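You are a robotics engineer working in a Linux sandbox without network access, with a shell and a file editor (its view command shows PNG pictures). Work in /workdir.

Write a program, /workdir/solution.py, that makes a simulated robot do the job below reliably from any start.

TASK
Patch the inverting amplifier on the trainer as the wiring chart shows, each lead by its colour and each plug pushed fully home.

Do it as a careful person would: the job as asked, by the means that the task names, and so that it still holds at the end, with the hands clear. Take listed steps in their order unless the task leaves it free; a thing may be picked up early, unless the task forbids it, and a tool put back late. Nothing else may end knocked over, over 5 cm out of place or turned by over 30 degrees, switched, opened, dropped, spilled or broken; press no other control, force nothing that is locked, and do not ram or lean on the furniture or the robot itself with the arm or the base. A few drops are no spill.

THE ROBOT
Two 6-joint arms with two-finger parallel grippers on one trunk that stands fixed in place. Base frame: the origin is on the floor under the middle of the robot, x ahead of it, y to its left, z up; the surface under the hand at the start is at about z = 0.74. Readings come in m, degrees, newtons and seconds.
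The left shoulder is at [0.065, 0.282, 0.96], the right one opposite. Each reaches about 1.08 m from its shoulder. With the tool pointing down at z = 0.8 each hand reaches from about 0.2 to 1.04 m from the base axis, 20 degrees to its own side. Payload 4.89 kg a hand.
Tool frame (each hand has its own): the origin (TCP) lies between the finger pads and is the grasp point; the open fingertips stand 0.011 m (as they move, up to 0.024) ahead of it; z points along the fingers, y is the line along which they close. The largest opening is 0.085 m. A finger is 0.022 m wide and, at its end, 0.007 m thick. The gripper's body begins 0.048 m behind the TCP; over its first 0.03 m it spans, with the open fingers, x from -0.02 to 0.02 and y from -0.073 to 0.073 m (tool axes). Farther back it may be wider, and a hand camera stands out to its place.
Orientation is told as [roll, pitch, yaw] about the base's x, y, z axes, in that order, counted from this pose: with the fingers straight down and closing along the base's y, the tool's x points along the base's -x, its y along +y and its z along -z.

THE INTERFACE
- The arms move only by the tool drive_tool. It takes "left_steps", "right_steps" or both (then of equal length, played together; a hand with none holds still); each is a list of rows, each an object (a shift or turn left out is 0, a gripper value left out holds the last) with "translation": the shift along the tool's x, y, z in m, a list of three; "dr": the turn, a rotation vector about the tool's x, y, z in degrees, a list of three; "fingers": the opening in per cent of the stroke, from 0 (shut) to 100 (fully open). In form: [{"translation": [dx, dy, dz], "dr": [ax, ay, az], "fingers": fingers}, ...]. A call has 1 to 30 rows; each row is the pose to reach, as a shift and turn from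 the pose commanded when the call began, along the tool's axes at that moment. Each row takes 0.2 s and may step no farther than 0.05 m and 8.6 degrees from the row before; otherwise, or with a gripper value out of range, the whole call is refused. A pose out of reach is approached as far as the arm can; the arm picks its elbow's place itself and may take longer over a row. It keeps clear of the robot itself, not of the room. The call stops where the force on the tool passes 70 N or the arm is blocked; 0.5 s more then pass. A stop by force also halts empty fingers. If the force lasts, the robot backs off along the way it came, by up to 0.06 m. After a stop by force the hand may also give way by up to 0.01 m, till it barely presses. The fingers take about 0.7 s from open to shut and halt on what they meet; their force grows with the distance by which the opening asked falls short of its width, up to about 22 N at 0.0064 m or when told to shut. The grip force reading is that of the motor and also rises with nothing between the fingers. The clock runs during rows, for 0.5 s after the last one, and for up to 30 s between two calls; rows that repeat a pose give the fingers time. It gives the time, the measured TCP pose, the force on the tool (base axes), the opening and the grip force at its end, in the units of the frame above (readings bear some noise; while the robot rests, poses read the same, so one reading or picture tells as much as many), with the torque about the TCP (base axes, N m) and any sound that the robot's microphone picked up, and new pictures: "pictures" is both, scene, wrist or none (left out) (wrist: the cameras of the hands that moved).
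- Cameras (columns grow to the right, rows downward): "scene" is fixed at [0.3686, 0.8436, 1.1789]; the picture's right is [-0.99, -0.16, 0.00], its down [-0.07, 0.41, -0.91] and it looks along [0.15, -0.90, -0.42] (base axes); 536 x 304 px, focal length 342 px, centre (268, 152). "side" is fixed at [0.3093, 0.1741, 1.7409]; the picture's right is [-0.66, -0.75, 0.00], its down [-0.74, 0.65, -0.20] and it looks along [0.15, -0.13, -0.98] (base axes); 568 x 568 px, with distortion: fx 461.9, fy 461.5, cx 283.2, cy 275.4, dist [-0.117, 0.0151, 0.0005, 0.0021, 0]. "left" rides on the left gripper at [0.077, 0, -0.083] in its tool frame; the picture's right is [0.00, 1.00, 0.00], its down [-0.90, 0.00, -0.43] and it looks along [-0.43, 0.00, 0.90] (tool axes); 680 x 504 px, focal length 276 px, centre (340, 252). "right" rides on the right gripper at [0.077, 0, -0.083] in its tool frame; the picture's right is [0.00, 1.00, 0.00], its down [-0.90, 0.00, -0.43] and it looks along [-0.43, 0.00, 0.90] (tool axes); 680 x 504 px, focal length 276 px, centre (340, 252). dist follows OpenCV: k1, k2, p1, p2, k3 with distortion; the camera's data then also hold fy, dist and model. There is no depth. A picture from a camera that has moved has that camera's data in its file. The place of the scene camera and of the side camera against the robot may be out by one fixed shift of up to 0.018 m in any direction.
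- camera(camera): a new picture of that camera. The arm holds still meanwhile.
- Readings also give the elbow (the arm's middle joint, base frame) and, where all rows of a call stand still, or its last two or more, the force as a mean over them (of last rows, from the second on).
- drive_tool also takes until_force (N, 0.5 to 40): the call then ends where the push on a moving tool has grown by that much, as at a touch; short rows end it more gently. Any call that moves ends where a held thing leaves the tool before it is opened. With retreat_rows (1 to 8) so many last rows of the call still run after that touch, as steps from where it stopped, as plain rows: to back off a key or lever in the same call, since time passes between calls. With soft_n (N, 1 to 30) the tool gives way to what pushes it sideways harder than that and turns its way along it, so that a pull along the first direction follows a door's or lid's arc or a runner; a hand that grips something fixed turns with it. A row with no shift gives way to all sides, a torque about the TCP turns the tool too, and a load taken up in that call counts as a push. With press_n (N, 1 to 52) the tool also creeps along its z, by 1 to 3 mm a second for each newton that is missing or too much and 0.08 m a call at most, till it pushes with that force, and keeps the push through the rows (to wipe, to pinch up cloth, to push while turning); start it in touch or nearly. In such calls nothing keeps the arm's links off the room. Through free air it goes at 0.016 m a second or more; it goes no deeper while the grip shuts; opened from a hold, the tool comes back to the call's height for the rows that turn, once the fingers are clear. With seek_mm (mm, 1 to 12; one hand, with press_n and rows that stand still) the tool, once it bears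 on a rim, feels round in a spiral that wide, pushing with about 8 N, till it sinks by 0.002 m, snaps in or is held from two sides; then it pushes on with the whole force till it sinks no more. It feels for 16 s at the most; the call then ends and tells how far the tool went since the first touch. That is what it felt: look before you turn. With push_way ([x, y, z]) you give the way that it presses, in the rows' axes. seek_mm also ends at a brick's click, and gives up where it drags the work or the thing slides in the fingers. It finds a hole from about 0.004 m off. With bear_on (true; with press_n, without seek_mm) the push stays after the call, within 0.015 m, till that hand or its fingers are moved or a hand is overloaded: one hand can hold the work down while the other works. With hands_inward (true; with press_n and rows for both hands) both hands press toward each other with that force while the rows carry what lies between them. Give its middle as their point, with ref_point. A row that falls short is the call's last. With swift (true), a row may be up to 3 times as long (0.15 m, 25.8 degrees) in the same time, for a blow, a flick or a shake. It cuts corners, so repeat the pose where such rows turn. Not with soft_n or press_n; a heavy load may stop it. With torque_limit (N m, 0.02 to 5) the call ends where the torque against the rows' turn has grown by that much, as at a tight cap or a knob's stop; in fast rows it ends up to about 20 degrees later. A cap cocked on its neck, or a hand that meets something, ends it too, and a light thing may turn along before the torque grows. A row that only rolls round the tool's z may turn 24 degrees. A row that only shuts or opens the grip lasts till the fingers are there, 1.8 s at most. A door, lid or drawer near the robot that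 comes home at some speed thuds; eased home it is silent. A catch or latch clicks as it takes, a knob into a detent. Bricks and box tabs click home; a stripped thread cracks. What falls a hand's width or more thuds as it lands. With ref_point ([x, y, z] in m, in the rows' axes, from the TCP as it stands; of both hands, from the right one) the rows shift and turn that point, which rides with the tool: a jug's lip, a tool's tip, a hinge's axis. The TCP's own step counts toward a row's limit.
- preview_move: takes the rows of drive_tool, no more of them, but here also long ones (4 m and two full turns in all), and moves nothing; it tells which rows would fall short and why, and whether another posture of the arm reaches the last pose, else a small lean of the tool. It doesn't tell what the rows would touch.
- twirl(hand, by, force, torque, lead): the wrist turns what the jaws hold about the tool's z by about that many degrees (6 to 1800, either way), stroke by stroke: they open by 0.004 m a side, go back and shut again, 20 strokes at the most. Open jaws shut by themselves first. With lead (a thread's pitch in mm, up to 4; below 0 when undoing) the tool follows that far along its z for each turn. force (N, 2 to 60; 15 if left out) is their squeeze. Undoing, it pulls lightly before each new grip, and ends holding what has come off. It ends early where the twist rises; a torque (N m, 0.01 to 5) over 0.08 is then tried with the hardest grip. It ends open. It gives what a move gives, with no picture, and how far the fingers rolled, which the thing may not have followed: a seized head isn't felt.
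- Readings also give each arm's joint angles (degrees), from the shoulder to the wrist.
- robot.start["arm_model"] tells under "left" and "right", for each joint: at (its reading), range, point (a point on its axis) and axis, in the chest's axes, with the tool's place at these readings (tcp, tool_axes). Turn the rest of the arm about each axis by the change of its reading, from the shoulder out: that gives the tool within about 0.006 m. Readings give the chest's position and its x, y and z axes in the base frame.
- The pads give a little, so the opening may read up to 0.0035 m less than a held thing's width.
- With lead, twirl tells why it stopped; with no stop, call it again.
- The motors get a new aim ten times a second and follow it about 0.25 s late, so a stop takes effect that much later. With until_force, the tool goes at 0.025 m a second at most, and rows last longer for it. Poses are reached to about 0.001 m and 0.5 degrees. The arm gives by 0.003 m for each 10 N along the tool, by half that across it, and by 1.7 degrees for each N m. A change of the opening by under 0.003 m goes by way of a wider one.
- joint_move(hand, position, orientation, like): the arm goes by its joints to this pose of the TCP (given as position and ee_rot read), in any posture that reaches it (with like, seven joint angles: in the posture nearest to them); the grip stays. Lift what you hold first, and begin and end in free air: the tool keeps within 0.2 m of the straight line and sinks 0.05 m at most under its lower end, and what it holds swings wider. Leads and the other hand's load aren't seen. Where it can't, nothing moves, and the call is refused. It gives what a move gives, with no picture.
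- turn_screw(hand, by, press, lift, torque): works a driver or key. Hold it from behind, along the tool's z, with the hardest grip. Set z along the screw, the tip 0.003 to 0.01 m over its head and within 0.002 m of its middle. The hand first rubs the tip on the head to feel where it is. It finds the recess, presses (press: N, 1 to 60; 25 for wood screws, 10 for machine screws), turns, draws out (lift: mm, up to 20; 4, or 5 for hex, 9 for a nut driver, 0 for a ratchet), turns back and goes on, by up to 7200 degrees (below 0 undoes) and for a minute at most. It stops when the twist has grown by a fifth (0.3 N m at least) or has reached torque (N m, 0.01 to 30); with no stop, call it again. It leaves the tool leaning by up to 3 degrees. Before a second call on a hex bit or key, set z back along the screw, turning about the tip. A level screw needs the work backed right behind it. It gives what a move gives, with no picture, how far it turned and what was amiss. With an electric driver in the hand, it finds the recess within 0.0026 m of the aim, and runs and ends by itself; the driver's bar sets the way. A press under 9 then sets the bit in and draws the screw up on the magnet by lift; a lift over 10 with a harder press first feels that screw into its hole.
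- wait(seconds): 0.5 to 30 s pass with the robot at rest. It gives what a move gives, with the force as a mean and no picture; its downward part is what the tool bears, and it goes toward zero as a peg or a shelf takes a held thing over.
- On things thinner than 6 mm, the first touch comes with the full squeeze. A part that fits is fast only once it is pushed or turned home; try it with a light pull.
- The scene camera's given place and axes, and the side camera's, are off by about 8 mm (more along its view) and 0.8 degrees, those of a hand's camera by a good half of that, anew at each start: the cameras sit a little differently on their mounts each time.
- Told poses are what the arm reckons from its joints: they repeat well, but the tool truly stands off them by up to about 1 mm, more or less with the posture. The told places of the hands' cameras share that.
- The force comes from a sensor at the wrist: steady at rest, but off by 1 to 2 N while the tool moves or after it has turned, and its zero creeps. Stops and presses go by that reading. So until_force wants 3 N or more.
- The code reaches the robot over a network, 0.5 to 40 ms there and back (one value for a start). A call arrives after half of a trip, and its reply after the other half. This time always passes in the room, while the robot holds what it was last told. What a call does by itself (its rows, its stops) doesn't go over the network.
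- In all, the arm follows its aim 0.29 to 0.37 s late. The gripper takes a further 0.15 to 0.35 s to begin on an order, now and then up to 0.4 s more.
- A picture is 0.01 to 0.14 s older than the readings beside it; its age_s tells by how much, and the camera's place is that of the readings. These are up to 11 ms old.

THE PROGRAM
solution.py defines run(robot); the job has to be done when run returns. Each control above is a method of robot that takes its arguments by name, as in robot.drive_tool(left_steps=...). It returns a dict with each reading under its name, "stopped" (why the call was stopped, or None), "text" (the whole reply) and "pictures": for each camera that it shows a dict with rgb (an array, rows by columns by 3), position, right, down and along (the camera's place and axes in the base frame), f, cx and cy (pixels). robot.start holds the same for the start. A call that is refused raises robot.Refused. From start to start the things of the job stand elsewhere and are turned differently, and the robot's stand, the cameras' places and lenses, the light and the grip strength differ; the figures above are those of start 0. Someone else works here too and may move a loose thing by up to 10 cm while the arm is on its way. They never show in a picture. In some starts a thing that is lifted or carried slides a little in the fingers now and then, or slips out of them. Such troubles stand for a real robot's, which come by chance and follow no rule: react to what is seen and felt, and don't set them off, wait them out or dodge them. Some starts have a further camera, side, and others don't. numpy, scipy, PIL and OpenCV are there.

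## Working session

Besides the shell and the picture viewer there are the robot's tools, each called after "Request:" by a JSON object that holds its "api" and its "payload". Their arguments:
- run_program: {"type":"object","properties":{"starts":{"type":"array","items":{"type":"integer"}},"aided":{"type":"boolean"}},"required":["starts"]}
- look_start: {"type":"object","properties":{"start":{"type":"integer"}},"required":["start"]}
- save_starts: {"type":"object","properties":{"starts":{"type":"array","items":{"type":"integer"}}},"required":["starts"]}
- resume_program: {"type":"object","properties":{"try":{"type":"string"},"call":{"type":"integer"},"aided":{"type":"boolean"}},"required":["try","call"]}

Start 0 reads:
clock: 0.0
left_position: [0.6239, 0.3041, 1.0658]
left_ee_rot: [0.0, 0.0, 0.1]
left_force: [0.0, 0.0, 0.0]
left_wrist_torque: [0.0, 0.0, 0.0]
left_grip_width: 0.0851
left_grasp_force: 0.0
left_joint angles: [-1.8, 10.1, 0.0, 90.3, 100.4, 90.0, -1.8]
left_elbow: [0.134, 0.415, 1.378]
right_position: [0.6275, -0.3035, 1.0009]
right_ee_rot: [0.0, 0.1, 0.0]
right_force: [0.0, 0.0, 0.0]
right_wrist_torque: [0.0, 0.0, 0.0]
right_grip_width: 0.0851
right_grasp_force: 0.1
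right_joint angles: [-1.8, 12.8, 0.0, 96.8, 109.5, 90.0, -1.8]
right_elbow: [0.1548, -0.416, 1.374]
chest position: [0.0002, 0.0001, 0.9601]
chest axes: [[1.0, 0.0004, 0.0], [-0.0004, 1.0, 0.0], [0.0, 0.0, 1.0]]
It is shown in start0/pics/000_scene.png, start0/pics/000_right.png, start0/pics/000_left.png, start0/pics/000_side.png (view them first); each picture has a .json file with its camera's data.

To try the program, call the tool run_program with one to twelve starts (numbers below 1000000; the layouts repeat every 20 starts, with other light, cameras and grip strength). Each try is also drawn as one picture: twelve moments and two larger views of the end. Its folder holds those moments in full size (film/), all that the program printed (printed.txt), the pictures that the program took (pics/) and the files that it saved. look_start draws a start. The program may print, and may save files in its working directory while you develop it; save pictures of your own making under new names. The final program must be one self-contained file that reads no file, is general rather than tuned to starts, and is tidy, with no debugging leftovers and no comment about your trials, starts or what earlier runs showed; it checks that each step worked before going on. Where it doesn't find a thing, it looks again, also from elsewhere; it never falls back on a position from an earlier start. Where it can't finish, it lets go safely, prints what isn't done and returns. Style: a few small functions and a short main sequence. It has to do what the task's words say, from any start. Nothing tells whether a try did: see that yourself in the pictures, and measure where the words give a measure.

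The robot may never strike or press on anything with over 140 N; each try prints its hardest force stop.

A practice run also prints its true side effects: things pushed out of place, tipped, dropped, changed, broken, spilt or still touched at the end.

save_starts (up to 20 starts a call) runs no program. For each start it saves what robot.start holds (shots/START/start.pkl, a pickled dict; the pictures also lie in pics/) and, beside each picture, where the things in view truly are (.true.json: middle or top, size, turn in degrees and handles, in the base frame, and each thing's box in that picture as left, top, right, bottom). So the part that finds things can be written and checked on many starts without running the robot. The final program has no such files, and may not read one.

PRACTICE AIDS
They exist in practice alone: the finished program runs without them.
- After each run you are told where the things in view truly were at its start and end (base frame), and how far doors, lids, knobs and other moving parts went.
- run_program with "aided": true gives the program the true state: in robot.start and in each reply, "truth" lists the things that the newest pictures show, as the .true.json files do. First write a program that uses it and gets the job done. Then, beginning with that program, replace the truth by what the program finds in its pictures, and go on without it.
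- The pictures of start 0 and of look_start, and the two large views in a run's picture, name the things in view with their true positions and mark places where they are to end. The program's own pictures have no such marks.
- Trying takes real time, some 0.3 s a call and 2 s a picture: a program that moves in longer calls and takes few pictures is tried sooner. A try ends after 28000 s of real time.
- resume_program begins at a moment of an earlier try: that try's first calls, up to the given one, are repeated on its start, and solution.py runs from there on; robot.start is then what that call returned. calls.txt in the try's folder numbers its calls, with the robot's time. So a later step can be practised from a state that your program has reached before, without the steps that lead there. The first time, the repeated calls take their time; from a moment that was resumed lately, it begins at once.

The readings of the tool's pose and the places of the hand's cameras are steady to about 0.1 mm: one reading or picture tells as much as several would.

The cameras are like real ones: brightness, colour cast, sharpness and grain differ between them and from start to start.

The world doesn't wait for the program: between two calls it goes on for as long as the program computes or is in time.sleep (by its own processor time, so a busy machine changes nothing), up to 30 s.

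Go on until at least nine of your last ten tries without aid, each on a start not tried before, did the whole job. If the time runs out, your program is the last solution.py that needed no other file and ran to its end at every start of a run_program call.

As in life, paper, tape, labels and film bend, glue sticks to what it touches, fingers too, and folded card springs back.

```bash
cd /workdir; ls -laR . | head -50; nproc; free -g
```

```text
.:
total 16
drwxr-xr-x  4 agent agent 4096 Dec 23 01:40 .
drwxr-xr-x 22 root  root  4096 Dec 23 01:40 ..
drwxr-xr-x  2 agent agent 4096 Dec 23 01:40 pics
drwxr-xr-x  3 agent agent 4096 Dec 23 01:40 start0

./pics:
total 8
drwxr-xr-x 2 agent agent 4096 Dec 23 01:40 .
drwxr-xr-x 4 agent agent 4096 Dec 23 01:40 ..

./start0:
total 12
drwxr-xr-x 3 agent agent 4096 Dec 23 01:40 .
drwxr-xr-x 4 agent agent 4096 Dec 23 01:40 ..
drwxr-xr-x 2 agent agent 4096 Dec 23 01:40 pics

./start0/pics:
total 1628
drwxr-xr-x 2 agent agent   4096 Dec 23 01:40 .
drwxr-xr-x 3 agent agent   4096 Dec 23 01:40 ..
-rw-r--r-- 1 agent agent    190 Jan  1  1970 000_left.json
-rw-r--r-- 1 agent agent 464929 Jan  1  1970 000_left.png
-rw-r--r-- 1 agent agent    195 Jan  1  1970 000_right.json
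-rw-r--r-- 1 agent agent 410442 Jan  1  1970 000_right.png
-rw-r--r-- 1 agent agent    198 Jan  1  1970 000_scene.json
-rw-r--r-- 1 agent agent 260499 Jan  1  1970 000_scene.png
-rw-r--r-- 1 agent agent    275 Jan  1  1970 000_side.json
-rw-r--r-- 1 agent agent 499612 Jan  1  1970 000_side.png
2
               total        used        free      shared  buff/cache   available
Mem:               3           0           3           0           0           3
Swap:              0           0           0
```

View /workdir/start0/pics/000_scene.png

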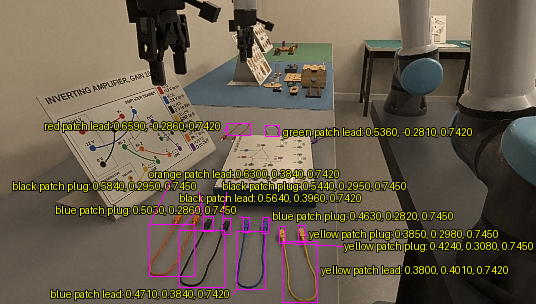

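View /workdir/start0/pics/000_right.png

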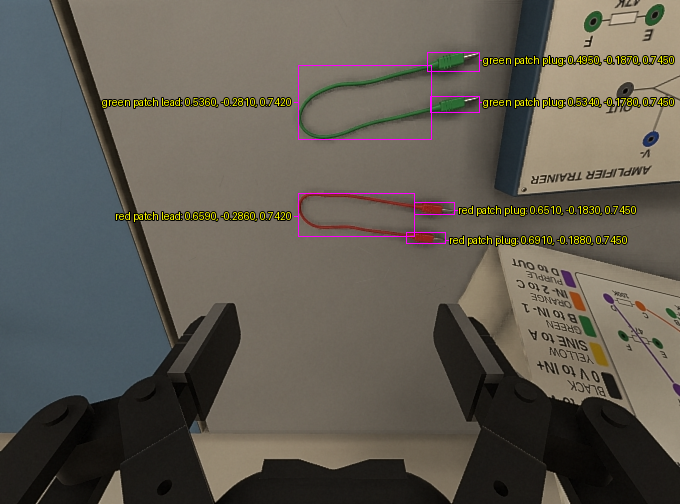

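View /workdir/start0/pics/000_left.png

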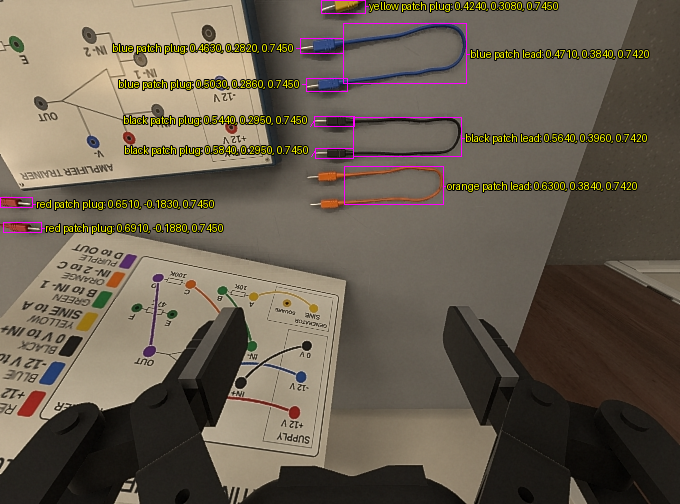

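View /workdir/start0/pics/000_side.png

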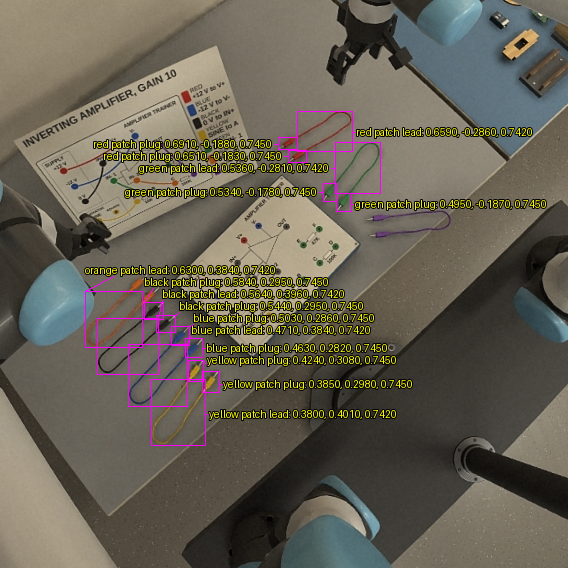

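Request:
{"api": "save_starts", "payload": {"starts": [0,1,2,3,4,5,6,7,8,9,10,11,12,13,14,15,16,17,18,19]}}

```text
shots/0: start.pkl, pics/000_scene.true.json, pics/000_right.true.json, pics/000_left.true.json, pics/000_side.true.json
shots/1: start.pkl, pics/000_scene.true.json, pics/000_right.true.json, pics/000_left.true.json, pics/000_side.true.json
shots/2: start.pkl, pics/000_scene.true.json, pics/000_right.true.json, pics/000_left.true.json, pics/000_side.true.json
shots/3: start.pkl, pics/000_scene.true.json, pics/000_right.true.json, pics/000_left.true.json, pics/000_side.true.json
shots/4: start.pkl, pics/000_scene.true.json, pics/000_right.true.json, pics/000_left.true.json, pics/000_side.true.json
shots/5: start.pkl, pics/000_scene.true.json, pics/000_right.true.json, pics/000_left.true.json, pics/000_side.true.json
shots/6: start.pkl, pics/000_scene.true.json, pics/000_right.true.json, pics/000_left.true.json, pics/000_side.true.json
shots/7: start.pkl, pics/000_scene.true.json, pics/000_right.true.json, pics/000_left.true.json, pics/000_side.true.json
shots/8: start.pkl, pics/000_scene.true.json, pics/000_right.true.json, pics/000_left.true.json, pics/000_side.true.json
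shots/9: start.pkl, pics/000_scene.true.json, pics/000_right.true.json, pics/000_left.true.json, pics/000_side.true.json
shots/10: start.pkl, pics/000_scene.true.json, pics/000_right.true.json, pics/000_left.true.json, pics/000_side.true.json
shots/11: start.pkl, pics/000_scene.true.json, pics/000_right.true.json, pics/000_left.true.json, pics/000_side.true.json
shots/12: start.pkl, pics/000_scene.true.json, pics/000_right.true.json, pics/000_left.true.json, pics/000_side.true.json
shots/13: start.pkl, pics/000_scene.true.json, pics/000_right.true.json, pics/000_left.true.json, pics/000_side.true.json
shots/14: start.pkl, pics/000_scene.true.json, pics/000_right.true.json, pics/000_left.true.json, pics/000_side.true.json
shots/15: start.pkl, pics/000_scene.true.json, pics/000_right.true.json, pics/000_left.true.json, pics/000_side.true.json
shots/16: start.pkl, pics/000_scene.true.json, pics/000_right.true.json, pics/000_left.true.json, pics/000_side.true.json
shots/17: start.pkl, pics/000_scene.true.json, pics/000_right.true.json, pics/000_left.true.json, pics/000_side.true.json
shots/18: start.pkl, pics/000_scene.true.json, pics/000_right.true.json, pics/000_left.true.json, pics/000_side.true.json
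shots/19: start.pkl, pics/000_scene.true.json, pics/000_right.true.json, pics/000_left.true.json, pics/000_side.true.json
```

```bash
cd /workdir; cat start0/pics/*.json; python -c "import cv2, scipy, numpy, sys; print(cv2.__version__, scipy.__version__, numpy.__version__, sys.version)"; pip list 2>/dev/null; fc-list | head -30
```

```text
{"position": [0.5468, 0.3039, 1.1489], "right": [0.0001, 1.0, -0.0], "down": [0.9035, 0.0, 0.4286], "along": [0.4286, -0.0001, -0.9035], "f": 275.9, "cx": 340.0, "cy": 252.0, "age_s": 0.038}{"position": [0.5505, -0.3031, 1.0839], "right": [0.0011, 1.0, -0.0002], "down": [0.904, -0.001, 0.4276], "along": [0.4276, -0.0007, -0.904], "f": 275.9, "cx": 340.0, "cy": 252.0, "age_s": 0.048}{"position": [0.3686, 0.8436, 1.1789], "right": [-0.9871, -0.1601, 0.0], "down": [-0.0667, 0.411, -0.9092], "along": [0.1456, -0.8975, -0.4164], "f": 342.3, "cx": 268.0, "cy": 152.0, "age_s": 0.044}{"position": [0.3093, 0.1741, 1.7409], "right": [-0.6588, -0.7523, 0.0], "down": [-0.7369, 0.6452, -0.2018], "along": [0.1518, -0.133, -0.9794], "f": 461.9, "cx": 283.2, "cy": 275.4, "fy": 461.5, "dist": [-0.117, 0.0151, 0.0005, 0.0021, 0], "model": "radial", "age_s": 0.044}4.12.0 1.16.1 2.3.5 3.13.15 (main, Aug  5 2026, 12:25:43) [GCC 15.3.0]bash: fc-list: command not found
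```

```bash
cd /workdir; mkdir -p v; python -c "
import cv2, numpy as np
for k in range(0,20,6):
    ims=[cv2.resize(cv2.imread(f'shots/{i}/pics/000_side.png'),(640,640)) for i in range(k,min(20,k+6))]
    while len(ims)<6: ims.append(ims[0]*0)
    cv2.imwrite(f'v/side{k}.png',np.vstack([np.hstack(ims[:3]),np.hstack(ims[3:])]))
"
```

```text
(no output)
```

View /workdir/v/side0.png

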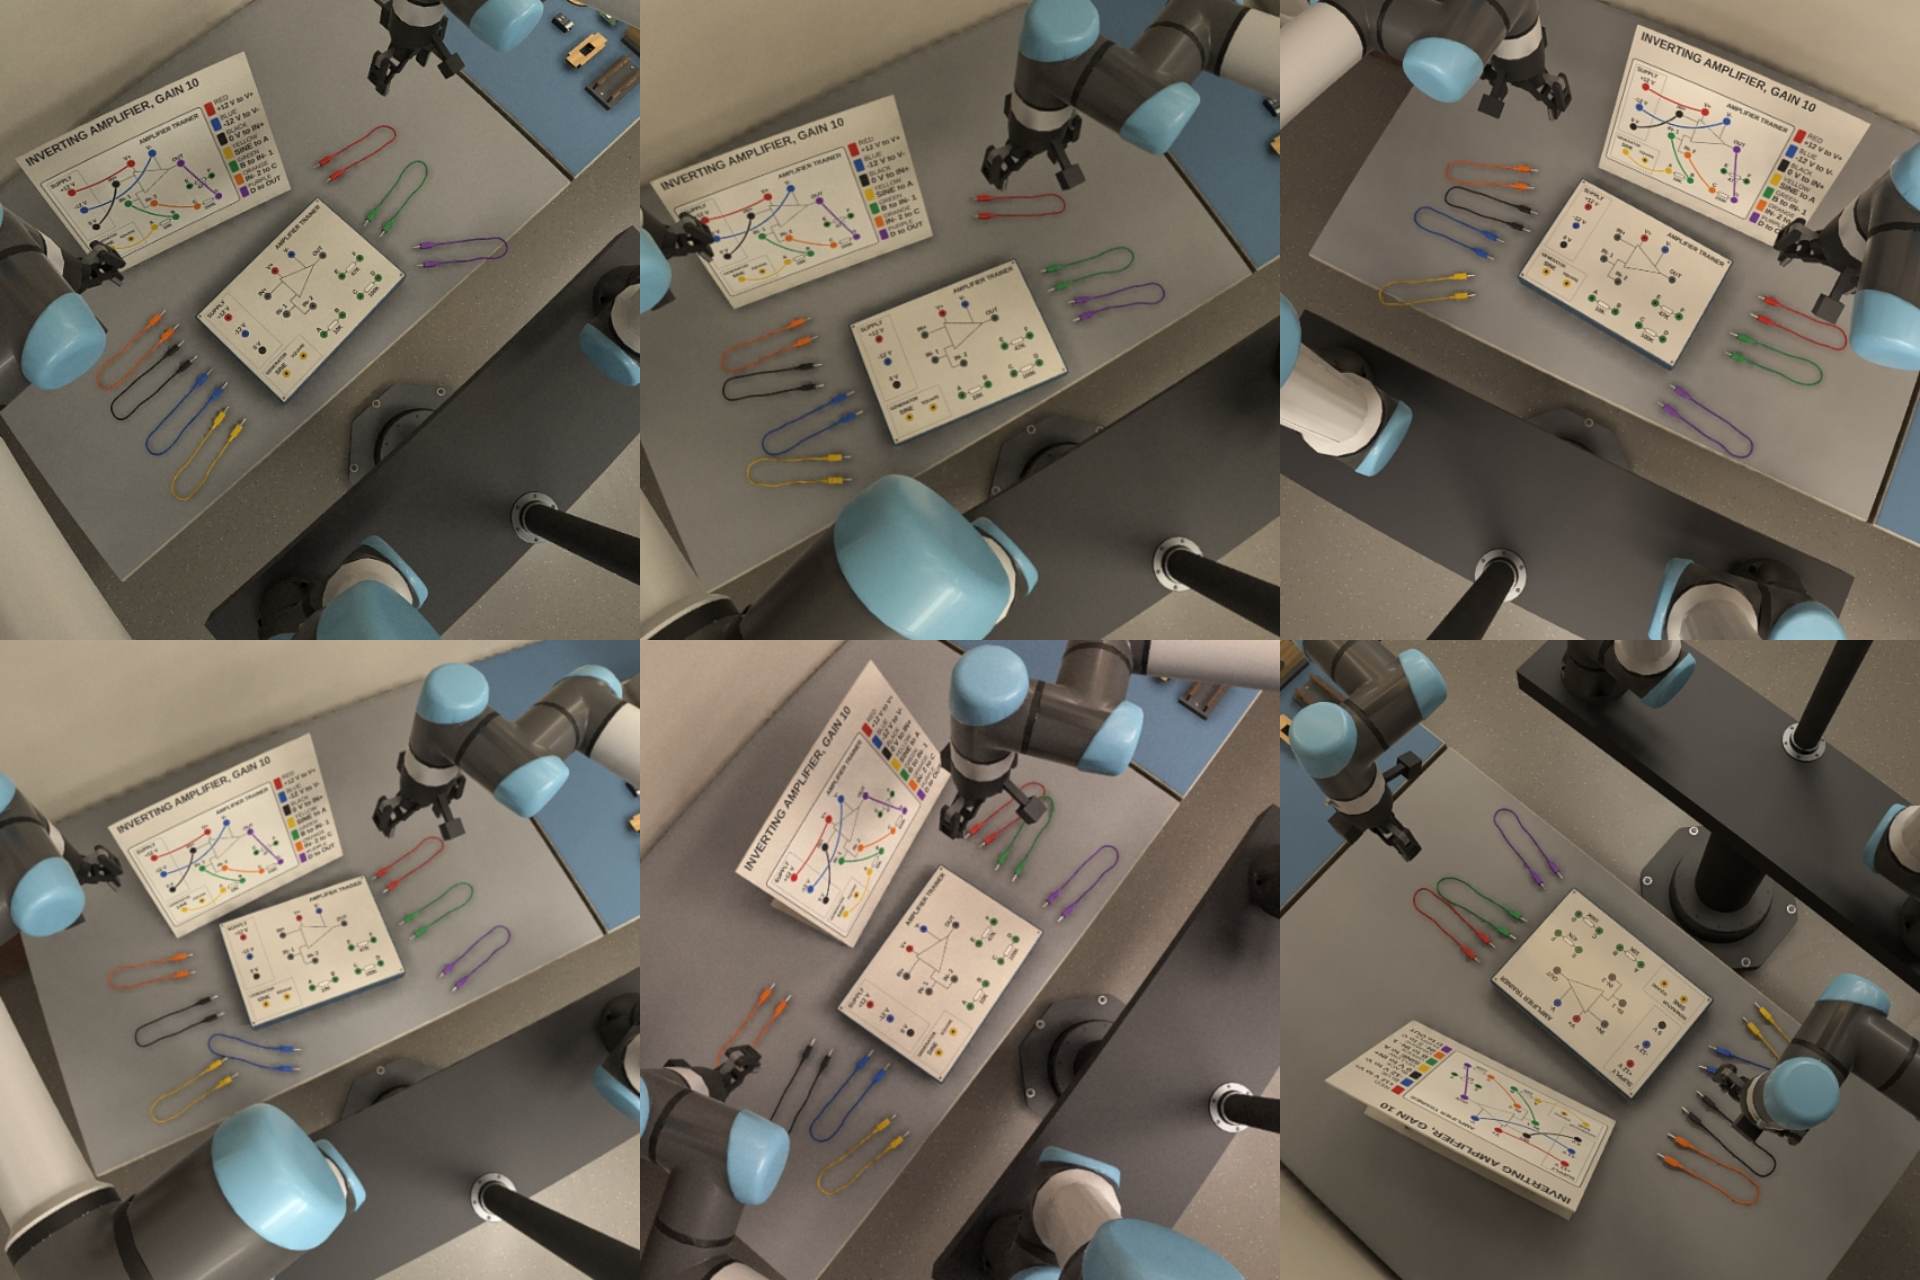

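View /workdir/v/side6.png

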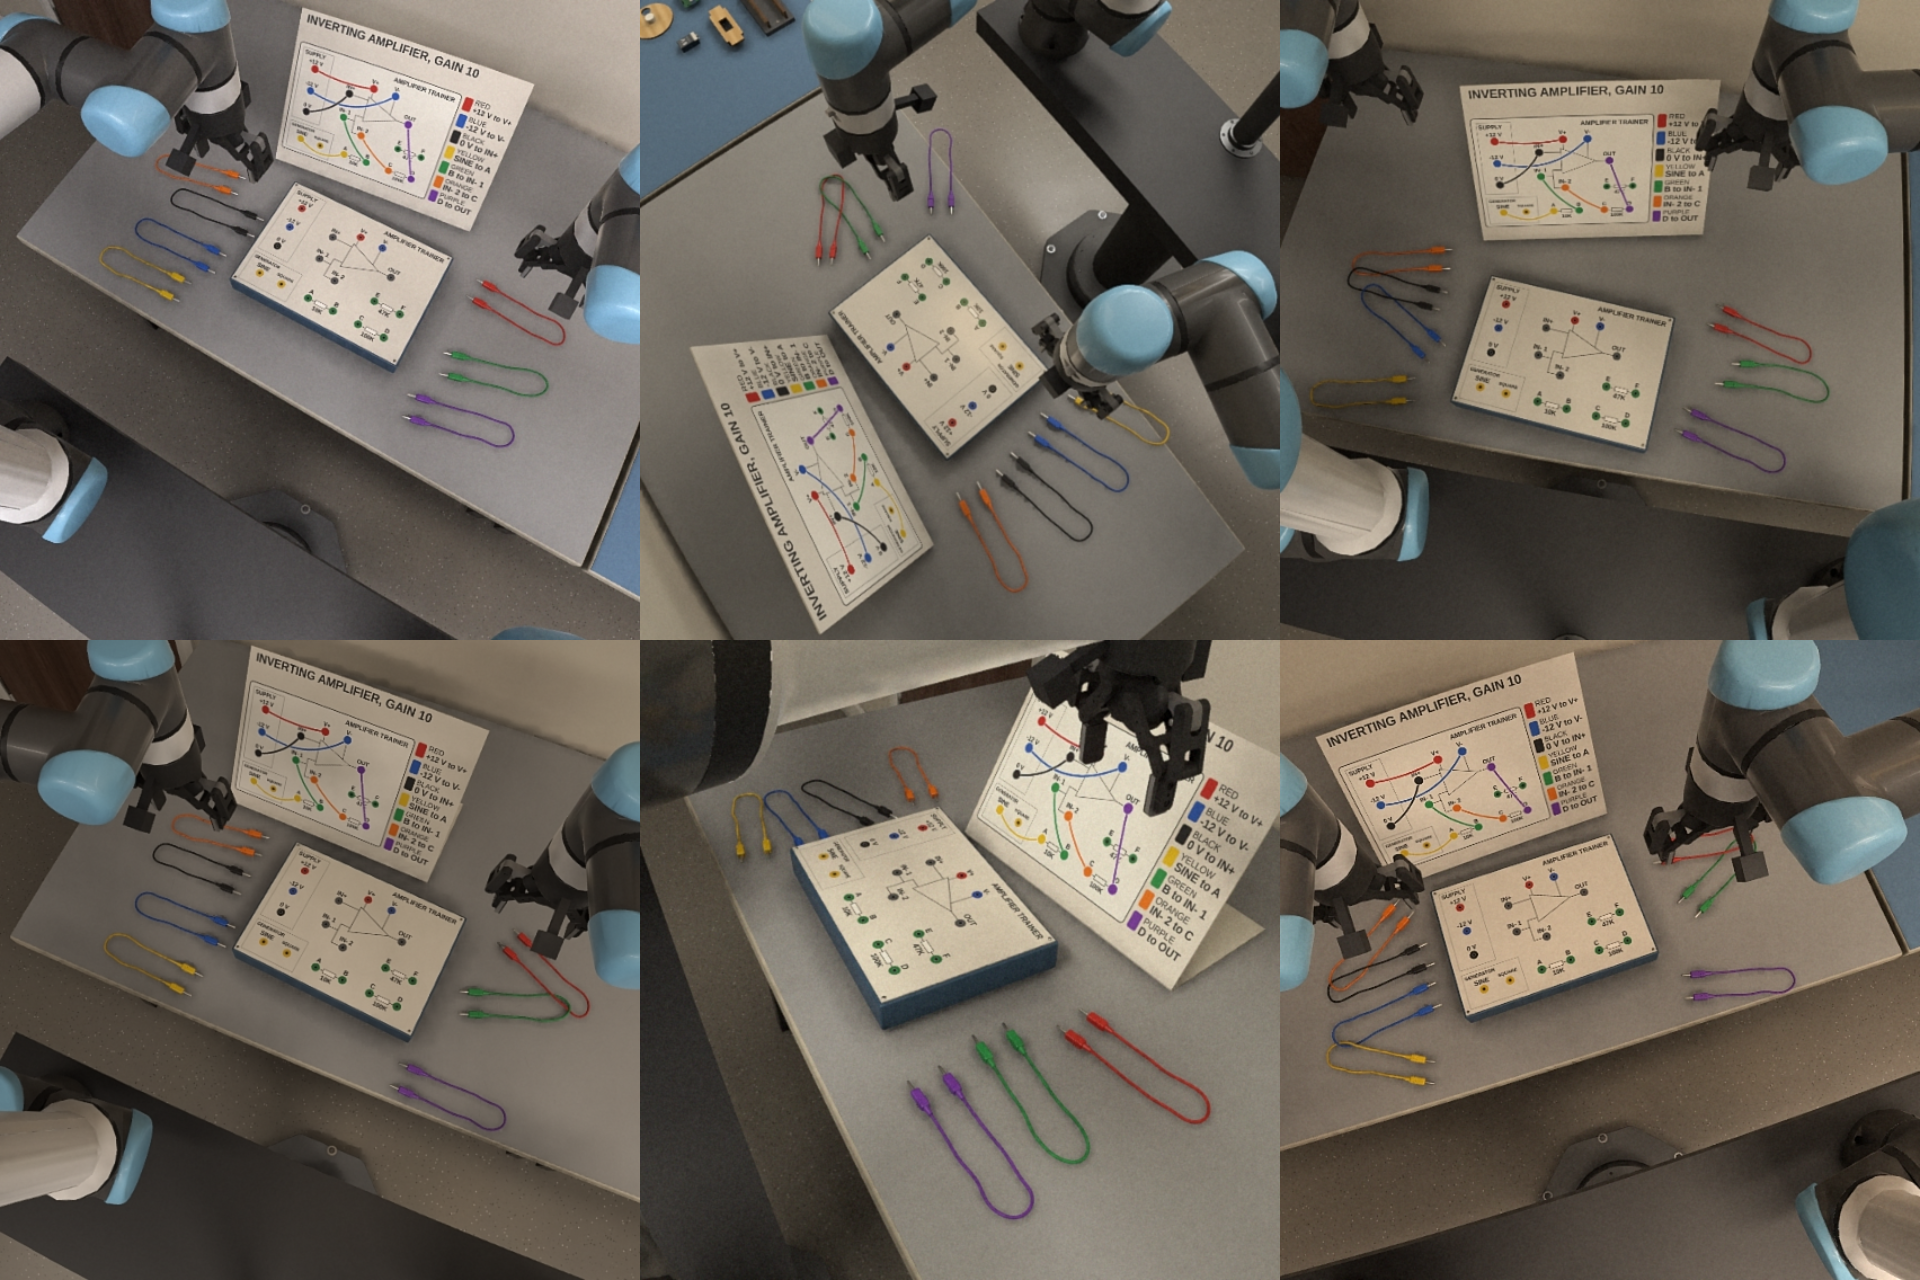

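View /workdir/v/side12.png

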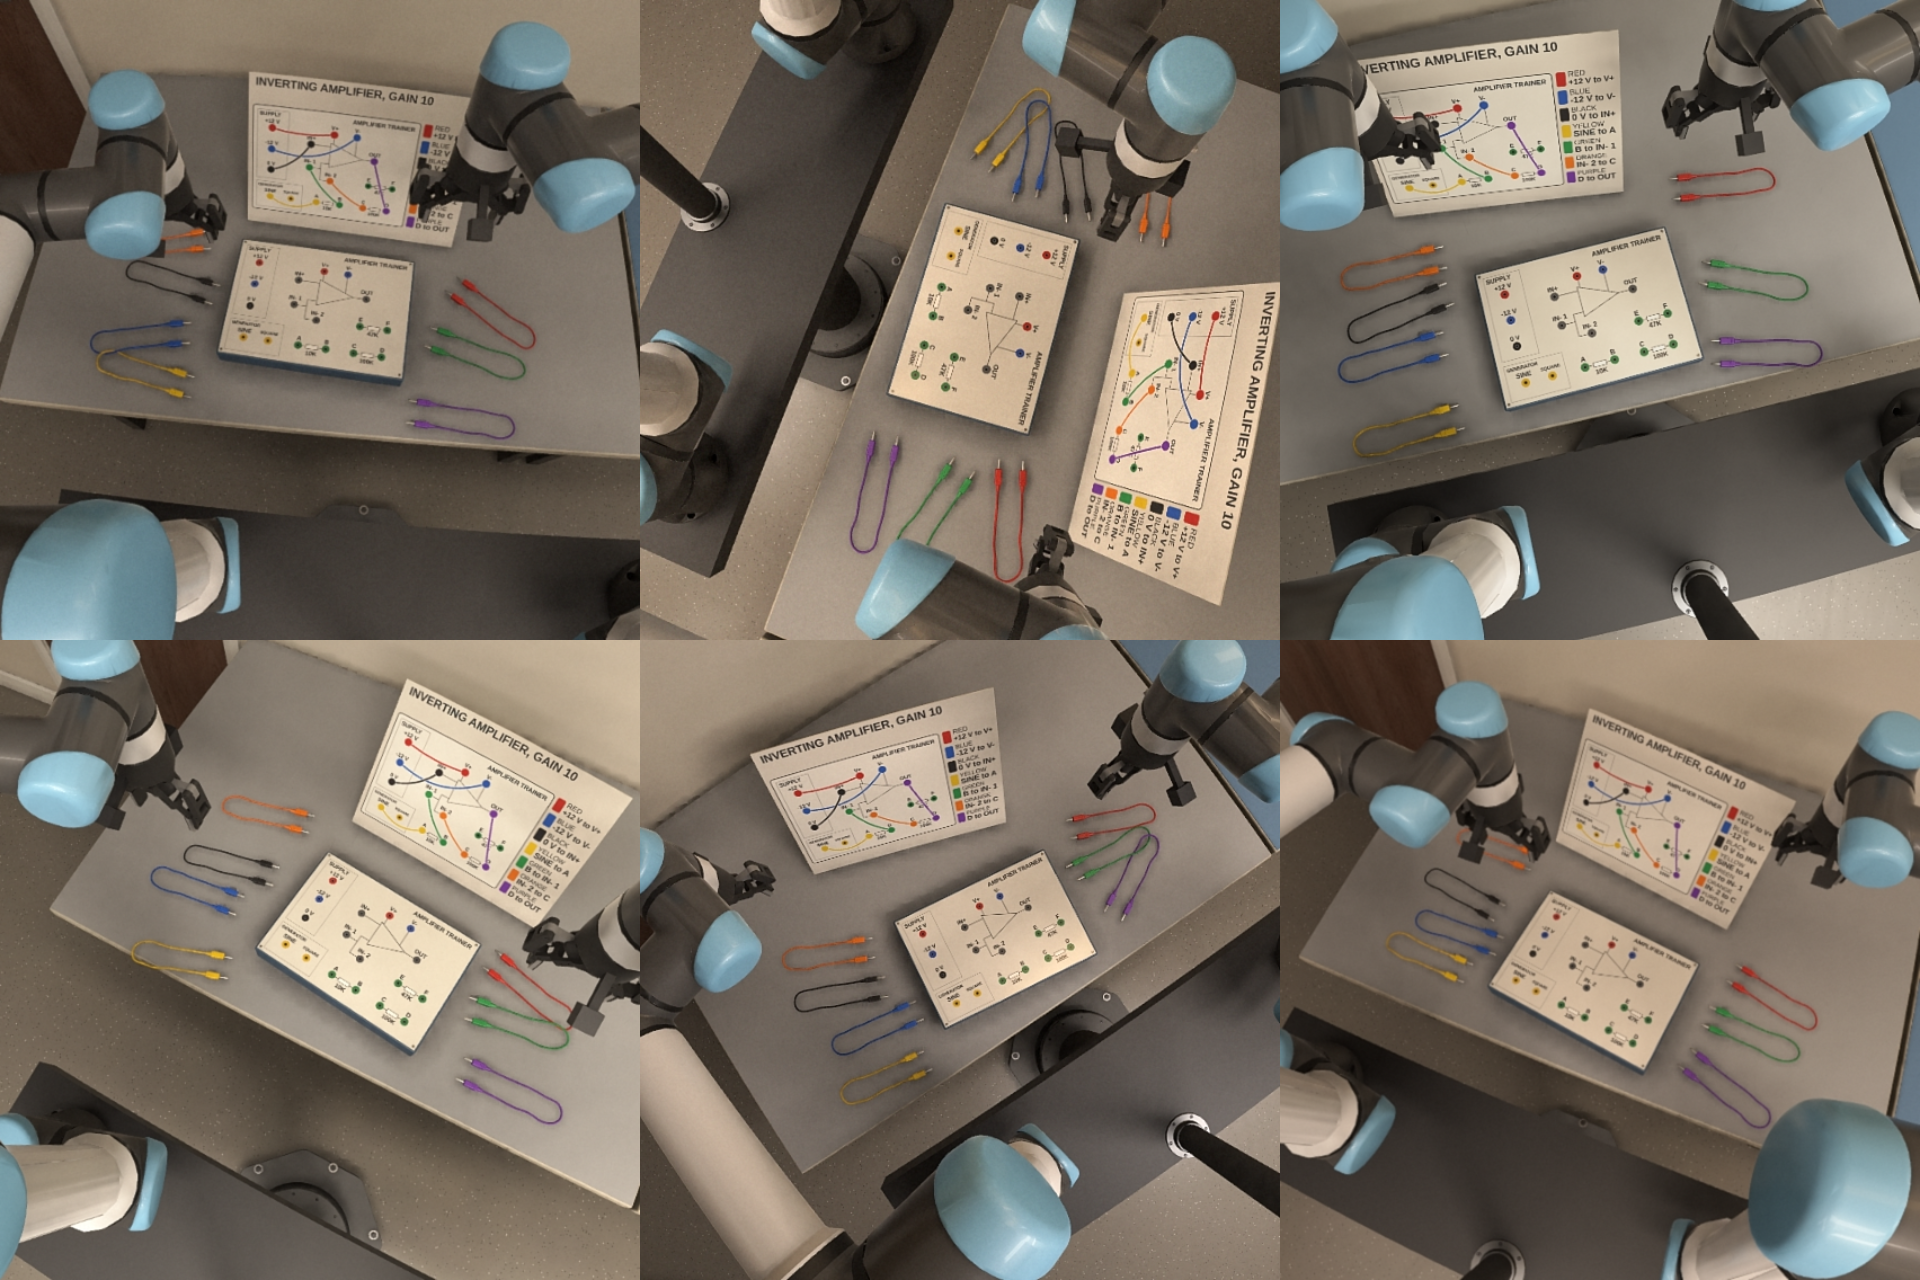

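```bash
cd /workdir; python -c "
import json,glob,pickle
for i in range(20):
    th={}
    for f in glob.glob(f'shots/{i}/pics/*.true.json'):
        for t in json.load(open(f))['things']:
            th[(t['name'],tuple(t['centre']))]=t
    d=pickle.load(open(f'shots/{i}/start.pkl','rb'))
    print(i,d['left_position'],d['right_position'],d['chest position'],{c:(p['rgb'].shape[:2],p['f'],p.get('dist') is not None) for c,p in d['pictures'].items()})
    print('   ',sorted(set(k[0] for k in th)))
    if i<3:
        for k,t in sorted(th.items()):
            if 'lead' not in k[0]: print('      ',{a:b for a,b in t.items() if a!='box'})
"
```

```text
0 [0.6239, 0.3041, 1.0658] [0.6275, -0.3035, 1.0009] [0.0002, 0.0001, 0.9601] {'scene': ((304, 536), 342.3, False), 'right': ((504, 680), 275.9, False), 'left': ((504, 680), 275.9, False), 'side': ((568, 568), 461.9, True)}
    ['black patch lead', 'black patch plug', 'blue patch lead', 'blue patch plug', 'green patch lead', 'green patch plug', 'orange patch lead', 'red patch lead', 'red patch plug', 'yellow patch lead', 'yellow patch plug']
       {'name': 'black patch plug', 'centre': [0.544, 0.295, 0.745], 'size': [0.01, 0.011, 0.052], 'yaw': 79.0, 'tilt': 90, 'foot_top_z': [0.74, 0.75]}
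       {'name': 'black patch plug', 'centre': [0.584, 0.295, 0.745], 'size': [0.01, 0.011, 0.052], 'yaw': 98.0, 'tilt': 90, 'foot_top_z': [0.74, 0.75]}
       {'name': 'blue patch plug', 'centre': [0.463, 0.282, 0.745], 'size': [0.01, 0.011, 0.052], 'yaw': 107.0, 'tilt': 90, 'foot_top_z': [0.74, 0.75]}
       {'name': 'blue patch plug', 'centre': [0.503, 0.286, 0.745], 'size': [0.01, 0.011, 0.052], 'yaw': 92.0, 'tilt': 90, 'foot_top_z': [0.74, 0.75]}
       {'name': 'green patch plug', 'centre': [0.495, -0.187, 0.745], 'size': [0.01, 0.011, 0.052], 'yaw': 93.0, 'tilt': 90, 'foot_top_z': [0.74, 0.75]}
       {'name': 'green patch plug', 'centre': [0.534, -0.178, 0.745], 'size': [0.01, 0.011, 0.052], 'yaw': 110.0, 'tilt': 90, 'foot_top_z': [0.74, 0.75]}
       {'name': 'red patch plug', 'centre': [0.651, -0.183, 0.745], 'size': [0.01, 0.011, 0.052], 'yaw': 87.0, 'tilt': 90, 'foot_top_z': [0.74, 0.75]}
       {'name': 'red patch plug', 'centre': [0.691, -0.188, 0.745], 'size': [0.01, 0.011, 0.052], 'yaw': 85.0, 'tilt': 90, 'foot_top_z': [0.74, 0.75]}
       {'name': 'yellow patch plug', 'centre': [0.385, 0.298, 0.745], 'size': [0.01, 0.011, 0.052], 'yaw': 113.0, 'tilt': 90, 'foot_top_z': [0.74, 0.75]}
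       {'name': 'yellow patch plug', 'centre': [0.424, 0.308, 0.745], 'size': [0.01, 0.011, 0.052], 'yaw': 98.0, 'tilt': 90, 'foot_top_z': [0.74, 0.75]}
1 [0.6635, 0.4458, 1.0589] [0.5566, -0.0649, 1.0406] [0.0, -0.0, 0.9599] {'scene': ((304, 536), 374.1, False), 'right': ((504, 680), 275.9, False), 'left': ((504, 680), 275.9, False), 'side': ((568, 568), 476.1, True)}
    ['black patch lead', 'black patch plug', 'blue patch lead', 'blue patch plug', 'green patch lead', 'green patch plug', 'orange patch lead', 'red patch lead', 'red patch plug', 'yellow patch lead', 'yellow patch plug']
       {'name': 'black patch plug', 'centre': [0.5, 0.407, 0.745], 'size': [0.01, 0.011, 0.052], 'yaw': 59.0, 'tilt': 90, 'foot_top_z': [0.74, 0.75]}
       {'name': 'black patch plug', 'centre': [0.538, 0.393, 0.745], 'size': [0.01, 0.011, 0.052], 'yaw': 77.0, 'tilt': 90, 'foot_top_z': [0.74, 0.75]}
       {'name': 'blue patch plug', 'centre': [0.414, 0.366, 0.745], 'size': [0.01, 0.011, 0.052], 'yaw': 97.0, 'tilt': 90, 'foot_top_z': [0.74, 0.75]}
       {'name': 'blue patch plug', 'centre': [0.454, 0.364, 0.745], 'size': [0.01, 0.011, 0.052], 'yaw': 82.0, 'tilt': 90, 'foot_top_z': [0.74, 0.75]}
       {'name': 'green patch plug', 'centre': [0.435, -0.103, 0.745], 'size': [0.01, 0.011, 0.052], 'yaw': 65.0, 'tilt': 90, 'foot_top_z': [0.74, 0.75]}
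       {'name': 'green patch plug', 'centre': [0.474, -0.109, 0.745], 'size': [0.01, 0.011, 0.052], 'yaw': 90.0, 'tilt': 90, 'foot_top_z': [0.74, 0.75]}
       {'name': 'red patch plug', 'centre': [0.638, -0.051, 0.745], 'size': [0.01, 0.011, 0.052], 'yaw': 67.0, 'tilt': 90, 'foot_top_z': [0.74, 0.75]}
       {'name': 'red patch plug', 'centre': [0.674, -0.069, 0.745], 'size': [0.01, 0.011, 0.052], 'yaw': 65.0, 'tilt': 90, 'foot_top_z': [0.74, 0.75]}
       {'name': 'yellow patch plug', 'centre': [0.325, 0.439, 0.745], 'size': [0.01, 0.011, 0.052], 'yaw': 73.0, 'tilt': 90, 'foot_top_z': [0.74, 0.75]}
       {'name': 'yellow patch plug', 'centre': [0.361, 0.422, 0.745], 'size': [0.01, 0.011, 0.052], 'yaw': 58.0, 'tilt': 90, 'foot_top_z': [0.74, 0.75]}
2 [0.6098, 0.27, 1.0215] [0.5153, -0.2217, 1.083] [-0.0001, 0.0001, 0.9601] {'scene': ((304, 536), 384.1, False), 'right': ((504, 680), 275.9, False), 'left': ((504, 680), 275.9, False), 'side': ((568, 568), 482.1, True)}
    ['black patch lead', 'black patch plug', 'blue patch lead', 'blue patch plug', 'green patch lead', 'green patch plug', 'orange patch lead', 'red patch lead', 'red patch plug', 'yellow patch lead', 'yellow patch plug']
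       {'name': 'black patch plug', 'centre': [0.496, 0.272, 0.745], 'size': [0.01, 0.011, 0.052], 'yaw': 84.0, 'tilt': 90, 'foot_top_z': [0.74, 0.75]}
       {'name': 'black patch plug', 'centre': [0.536, 0.275, 0.745], 'size': [0.01, 0.011, 0.052], 'yaw': 103.0, 'tilt': 90, 'foot_top_z': [0.74, 0.75]}
       {'name': 'blue patch plug', 'centre': [0.416, 0.309, 0.745], 'size': [0.01, 0.011, 0.052], 'yaw': 100.0, 'tilt': 90, 'foot_top_z': [0.74, 0.75]}
       {'name': 'blue patch plug', 'centre': [0.456, 0.309, 0.745], 'size': [0.01, 0.011, 0.052], 'yaw': 85.0, 'tilt': 90, 'foot_top_z': [0.74, 0.75]}
       {'name': 'green patch plug', 'centre': [0.441, -0.221, 0.745], 'size': [0.01, 0.011, 0.052], 'yaw': 85.0, 'tilt': 90, 'foot_top_z': [0.74, 0.75]}
       {'name': 'green patch plug', 'centre': [0.481, -0.219, 0.745], 'size': [0.01, 0.011, 0.052], 'yaw': 101.0, 'tilt': 90, 'foot_top_z': [0.74, 0.75]}
       {'name': 'red patch plug', 'centre': [0.531, -0.241, 0.745], 'size': [0.01, 0.011, 0.052], 'yaw': 96.0, 'tilt': 90, 'foot_top_z': [0.74, 0.75]}
       {'name': 'red patch plug', 'centre': [0.571, -0.239, 0.745], 'size': [0.01, 0.011, 0.052], 'yaw': 95.0, 'tilt': 90, 'foot_top_z': [0.74, 0.75]}
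       {'name': 'yellow patch plug', 'centre': [0.323, 0.304, 0.745], 'size': [0.01, 0.011, 0.052], 'yaw': 138.0, 'tilt': 90, 'foot_top_z': [0.74, 0.75]}
       {'name': 'yellow patch plug', 'centre': [0.357, 0.325, 0.745], 'size': [0.01, 0.011, 0.052], 'yaw': 130.0, 'tilt': 90, 'foot_top_z': [0.74, 0.75]}
3 [0.6449, 0.4164, 1.0919] [0.5493, -0.1094, 1.0748] [0.0001, 0.0001, 0.9601] {'scene': ((304, 536), 390.3, False), 'right': ((504, 680), 275.9, False), 'left': ((504, 680), 275.9, False), 'side': ((568, 568), 451.2, True)}
    ['black patch lead', 'black patch plug', 'blue patch lead', 'blue patch plug', 'green patch lead', 'green patch plug', 'orange patch lead', 'red patch lead', 'red patch plug', 'yellow patch lead', 'yellow patch plug']
4 [0.5768, 0.4599, 1.0189] [0.5557, -0.073, 1.0405] [-0.0, -0.0001, 0.9599] {'scene': ((304, 536), 361.5, False), 'right': ((504, 680), 275.9, False), 'left': ((504, 680), 275.9, False), 'side': ((568, 568), 484.7, True)}
    ['black patch lead', 'black patch plug', 'blue patch lead', 'blue patch plug', 'green patch lead', 'green patch plug', 'orange patch lead', 'red patch lead', 'red patch plug', 'yellow patch lead', 'yellow patch plug']
5 [0.5883, 0.3238, 1.0152] [0.6385, -0.3367, 1.1021] [-0.0001, 0.0, 0.96] {'scene': ((304, 536), 403.7, False), 'right': ((504, 680), 275.9, False), 'left': ((504, 680), 275.9, False), 'side': ((568, 568), 659.4, True)}
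    ['black patch lead', 'black patch plug', 'blue patch lead', 'blue patch plug', 'green patch lead', 'green patch plug', 'orange patch lead', 'red patch lead', 'red patch plug', 'yellow patch lead', 'yellow patch plug']
6 [0.5717, 0.3076, 1.0352] [0.6498, -0.1838, 1.004] [0.0001, 0.0001, 0.96] {'scene': ((304, 536), 391.5, False), 'right': ((504, 680), 275.9, False), 'left': ((504, 680), 275.9, False), 'side': ((568, 568), 505.9, True)}
    ['black patch lead', 'black patch plug', 'blue patch lead', 'blue patch plug', 'green patch lead', 'green patch plug', 'orange patch lead', 'red patch lead', 'red patch plug', 'yellow patch lead', 'yellow patch plug']
7 [0.5381, 0.1574, 0.9995] [0.5845, -0.2227, 1.047] [0.0001, 0.0001, 0.96] {'scene': ((304, 536), 373.1, False), 'right': ((504, 680), 275.9, False), 'left': ((504, 680), 275.9, False), 'side': ((568, 568), 498.2, True)}
    ['black patch lead', 'black patch plug', 'blue patch lead', 'blue patch plug', 'green patch lead', 'green patch plug', 'orange patch lead', 'red patch lead', 'red patch plug', 'yellow patch lead', 'yellow patch plug']
8 [0.6181, 0.3928, 1.0802] [0.6069, -0.1259, 1.0874] [0.0, 0.0, 0.96] {'scene': ((304, 536), 333.4, False), 'right': ((504, 680), 275.9, False), 'left': ((504, 680), 275.9, False), 'side': ((568, 568), 522.0, True)}
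    ['black patch lead', 'black patch plug', 'blue patch lead', 'blue patch plug', 'green patch lead', 'green patch plug', 'orange patch lead', 'red patch lead', 'red patch plug', 'yellow patch lead', 'yellow patch plug']
9 [0.5219, 0.3453, 1.0564] [0.5454, -0.1282, 1.0692] [-0.0001, 0.0001, 0.96] {'scene': ((304, 536), 361.8, False), 'right': ((504, 680), 275.9, False), 'left': ((504, 680), 275.9, False), 'side': ((568, 568), 531.8, True)}
    ['black patch lead', 'black patch plug', 'blue patch lead', 'blue patch plug', 'green patch lead', 'green patch plug', 'orange patch lead', 'red patch lead', 'red patch plug', 'yellow patch lead', 'yellow patch plug']
10 [0.5619, 0.3705, 1.0529] [0.5426, -0.1407, 1.0984] [-0.0001, -0.0, 0.9598] {'scene': ((304, 536), 370.9, False), 'right': ((504, 680), 275.9, False), 'left': ((504, 680), 275.9, False), 'side': ((568, 568), 688.0, True)}
    ['black patch lead', 'black patch plug', 'blue patch lead', 'blue patch plug', 'green patch lead', 'green patch plug', 'orange patch lead', 'red patch lead', 'red patch plug', 'yellow patch lead', 'yellow patch plug']
11 [0.577, 0.1788, 1.0434] [0.5135, -0.2248, 1.0996] [-0.0001, -0.0, 0.96] {'scene': ((304, 536), 391.9, False), 'right': ((504, 680), 275.9, False), 'left': ((504, 680), 275.9, False), 'side': ((568, 568), 512.4, True)}
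    ['black patch lead', 'black patch plug', 'blue patch lead', 'blue patch plug', 'green patch lead', 'green patch plug', 'orange patch lead', 'red patch lead', 'red patch plug', 'yellow patch lead', 'yellow patch plug']
12 [0.5432, 0.3631, 1.0113] [0.5593, -0.0344, 1.089] [0.0001, -0.0001, 0.96] {'scene': ((304, 536), 373.4, False), 'right': ((504, 680), 275.9, False), 'left': ((504, 680), 275.9, False), 'side': ((568, 568), 496.4, True)}
    ['black patch lead', 'black patch plug', 'blue patch lead', 'blue patch plug', 'green patch lead', 'green patch plug', 'orange patch lead', 'red patch lead', 'red patch plug', 'yellow patch lead', 'yellow patch plug']
13 [0.5391, 0.1515, 1.0279] [0.584, -0.3311, 1.0595] [-0.0, 0.0001, 0.9599] {'scene': ((304, 536), 385.2, False), 'right': ((504, 680), 275.9, False), 'left': ((504, 680), 275.9, False), 'side': ((568, 568), 550.8, True)}
    ['black patch lead', 'black patch plug', 'blue patch lead', 'blue patch plug', 'green patch lead', 'green patch plug', 'orange patch lead', 'red patch lead', 'red patch plug', 'yellow patch lead', 'yellow patch plug']
14 [0.5668, 0.2846, 1.0696] [0.5434, -0.1378, 1.052] [-0.0001, -0.0, 0.9599] {'scene': ((304, 536), 342.3, False), 'right': ((504, 680), 275.9, False), 'left': ((504, 680), 275.9, False), 'side': ((568, 568), 536.9, True)}
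    ['black patch lead', 'black patch plug', 'blue patch lead', 'blue patch plug', 'green patch lead', 'green patch plug', 'orange patch lead', 'red patch lead', 'red patch plug', 'yellow patch lead', 'yellow patch plug']
15 [0.5697, 0.4557, 1.0762] [0.5861, -0.1155, 1.0972] [-0.0, 0.0, 0.96] {'scene': ((304, 536), 377.7, False), 'right': ((504, 680), 275.9, False), 'left': ((504, 680), 275.9, False), 'side': ((568, 568), 492.8, True)}
    ['black patch lead', 'black patch plug', 'blue patch lead', 'blue patch plug', 'green patch lead', 'green patch plug', 'orange patch lead', 'red patch lead', 'red patch plug', 'yellow patch lead', 'yellow patch plug']
16 [0.6911, 0.4178, 1.0298] [0.5295, -0.1843, 1.0379] [0.0002, -0.0001, 0.9599] {'scene': ((304, 536), 350.0, False), 'right': ((504, 680), 275.9, False), 'left': ((504, 680), 275.9, False), 'side': ((568, 568), 447.9, True)}
    ['black patch lead', 'black patch plug', 'blue patch lead', 'blue patch plug', 'green patch lead', 'green patch plug', 'orange patch lead', 'red patch lead', 'red patch plug', 'yellow patch lead', 'yellow patch plug']
17 [0.5156, 0.2194, 1.0282] [0.6562, -0.2394, 1.0304] [-0.0001, 0.0, 0.9602] {'scene': ((304, 536), 359.3, False), 'right': ((504, 680), 275.9, False), 'left': ((504, 680), 275.9, False), 'side': ((568, 568), 471.1, True)}
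    ['black patch lead', 'black patch plug', 'blue patch lead', 'blue patch plug', 'green patch lead', 'green patch plug', 'orange patch lead', 'red patch lead', 'red patch plug', 'yellow patch lead', 'yellow patch plug']
18 [0.5362, 0.3044, 1.0847] [0.5429, -0.1384, 1.0587] [0.0001, -0.0, 0.9601] {'scene': ((304, 536), 370.7, False), 'right': ((504, 680), 275.9, False), 'left': ((504, 680), 275.9, False), 'side': ((568, 568), 480.9, True)}
    ['black patch lead', 'black patch plug', 'blue patch lead', 'blue patch plug', 'green patch lead', 'green patch plug', 'orange patch lead', 'red patch lead', 'red patch plug', 'yellow patch lead', 'yellow patch plug']
19 [0.5463, 0.1253, 1.0057] [0.6442, -0.3054, 1.0896] [-0.0001, -0.0001, 0.9599] {'scene': ((304, 536), 417.6, False), 'right': ((504, 680), 275.9, False), 'left': ((504, 680), 275.9, False), 'side': ((568, 568), 688.0, True)}
    ['black patch lead', 'black patch plug', 'blue patch lead', 'blue patch plug', 'green patch lead', 'green patch plug', 'orange patch lead', 'red patch lead', 'red patch plug', 'yellow patch lead', 'yellow patch plug']
```

```bash
cd /workdir; mkdir -p dev; cat > dev/base0.py <<'EOF'
import time, pickle
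import numpy as np, cv2
from scipy.spatial.transform import Rotation as Rot
R0 = np.diag([-1., 1, -1])
def unit(v): v=np.asarray(v,float); return v/np.linalg.norm(v)
def frame(z, x):
    z=unit(z); x=np.asarray(x,float); x=unit(x-z*(x@z)); return np.column_stack([x,np.cross(z,x),z])
class Rig:
    def __init__(s, robot):
        s.r=robot; s.last=robot.start; s.log=[]
    def pose(s,h):
        return np.array(s.last[h+'_position']), Rot.from_euler('xyz',s.last[h+'_ee_rot'],degrees=True).as_matrix()@R0
    def move(s,h,p=None,R=None,fingers=None,step=0.045,turn=8,hold=0,**kw):
        p0,Ra=s.pose(h)
        p=p0 if p is None else np.asarray(p,float); R=Ra if R is None else R
        d=Ra.T@(p-p0); rv=Rot.from_matrix(Ra.T@R).as_rotvec(degrees=True)
        n=int(max(1,np.ceil(np.linalg.norm(d)/step),np.ceil(np.linalg.norm(rv)/turn)))
        n=min(n,30-hold)
        rows=[dict(translation=(d*min(i,n)/n).tolist(),dr=(rv*min(i,n)/n).tolist()) for i in range(1,n+1+hold)]
        if fingers is not None:
            for r in rows: r['fingers']=fingers
        t=time.time()
        s.last=s.r.drive_tool(**{h+'_steps':rows},**kw)
        q,_=s.pose(h)
        print(h,'move',np.round(p,4),'err',np.round((q-p)*1000,1),'F',s.last[h+'_force'],'w',s.last[h+'_grip_width'],'stop',s.last['stopped'],'t',s.last['clock'],'real %.1f'%(time.time()-t), 'J',s.last[h+'_joint angles'])
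        return s.last
    def pic(s,c,tag=''):
        t=time.time()
        r=s.r.camera(camera=c); p=dict(r['pictures'][c]); p['cam']=c; p['tag']=tag
        p['poses']={h:s.pose(h) for h in ('left','right')}
        s.log.append(p); print('pic',len(s.log)-1,c,tag,'real %.1f'%(time.time()-t))
        return p
    def save(s):
        pickle.dump(s.log,open('log.pkl','wb'))
CAMP=np.array([0.077,0,-0.083]); CAMZ=unit([-0.4281,0,0.9037])
def look_pose(target, along, xdir, dist):
    C=frame(along,xdir); Ct=frame(CAMZ,[1,0,0]); R=C@Ct.T
    return np.asarray(target)-unit(along)*dist-R@CAMP, R
EOF
cat > dev/e1.py <<'EOF'
def run(robot):
    import os; print(os.getcwd(), os.listdir('.'))
    g=Rig(robot)
    g.move('left',[0.50,0.08,0.95],R0); g.pic('left','panel')
    print(g.last['text']); print(list(g.last.keys()))
    g.move('left',[0.52,0.08,0.83],R0); g.pic('left','panel close')
    g.move('left',[0.48,0.29,0.86],R0)
    g.move('left',[0.48,0.29,0.77],R0); g.pic('left','plug close')
    g.move('left',[0.48,0.29,0.9],R0)
    g.move('left',[0.50,0.10,0.98],frame([0,0,-1],[-1,0,0]),fingers=12)
    p,R=look_pose([0.48,0.10,1.04],[0,1,-0.3],[0,0,1],0.27)
    g.move('right',p,R); g.pic('right','gripper'); g.pic('left','shut'); g.pic('scene'); g.pic('side')
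    g.save()
EOF
cat dev/base0.py dev/e1.py > solution.py
```

```text
(no output)
```

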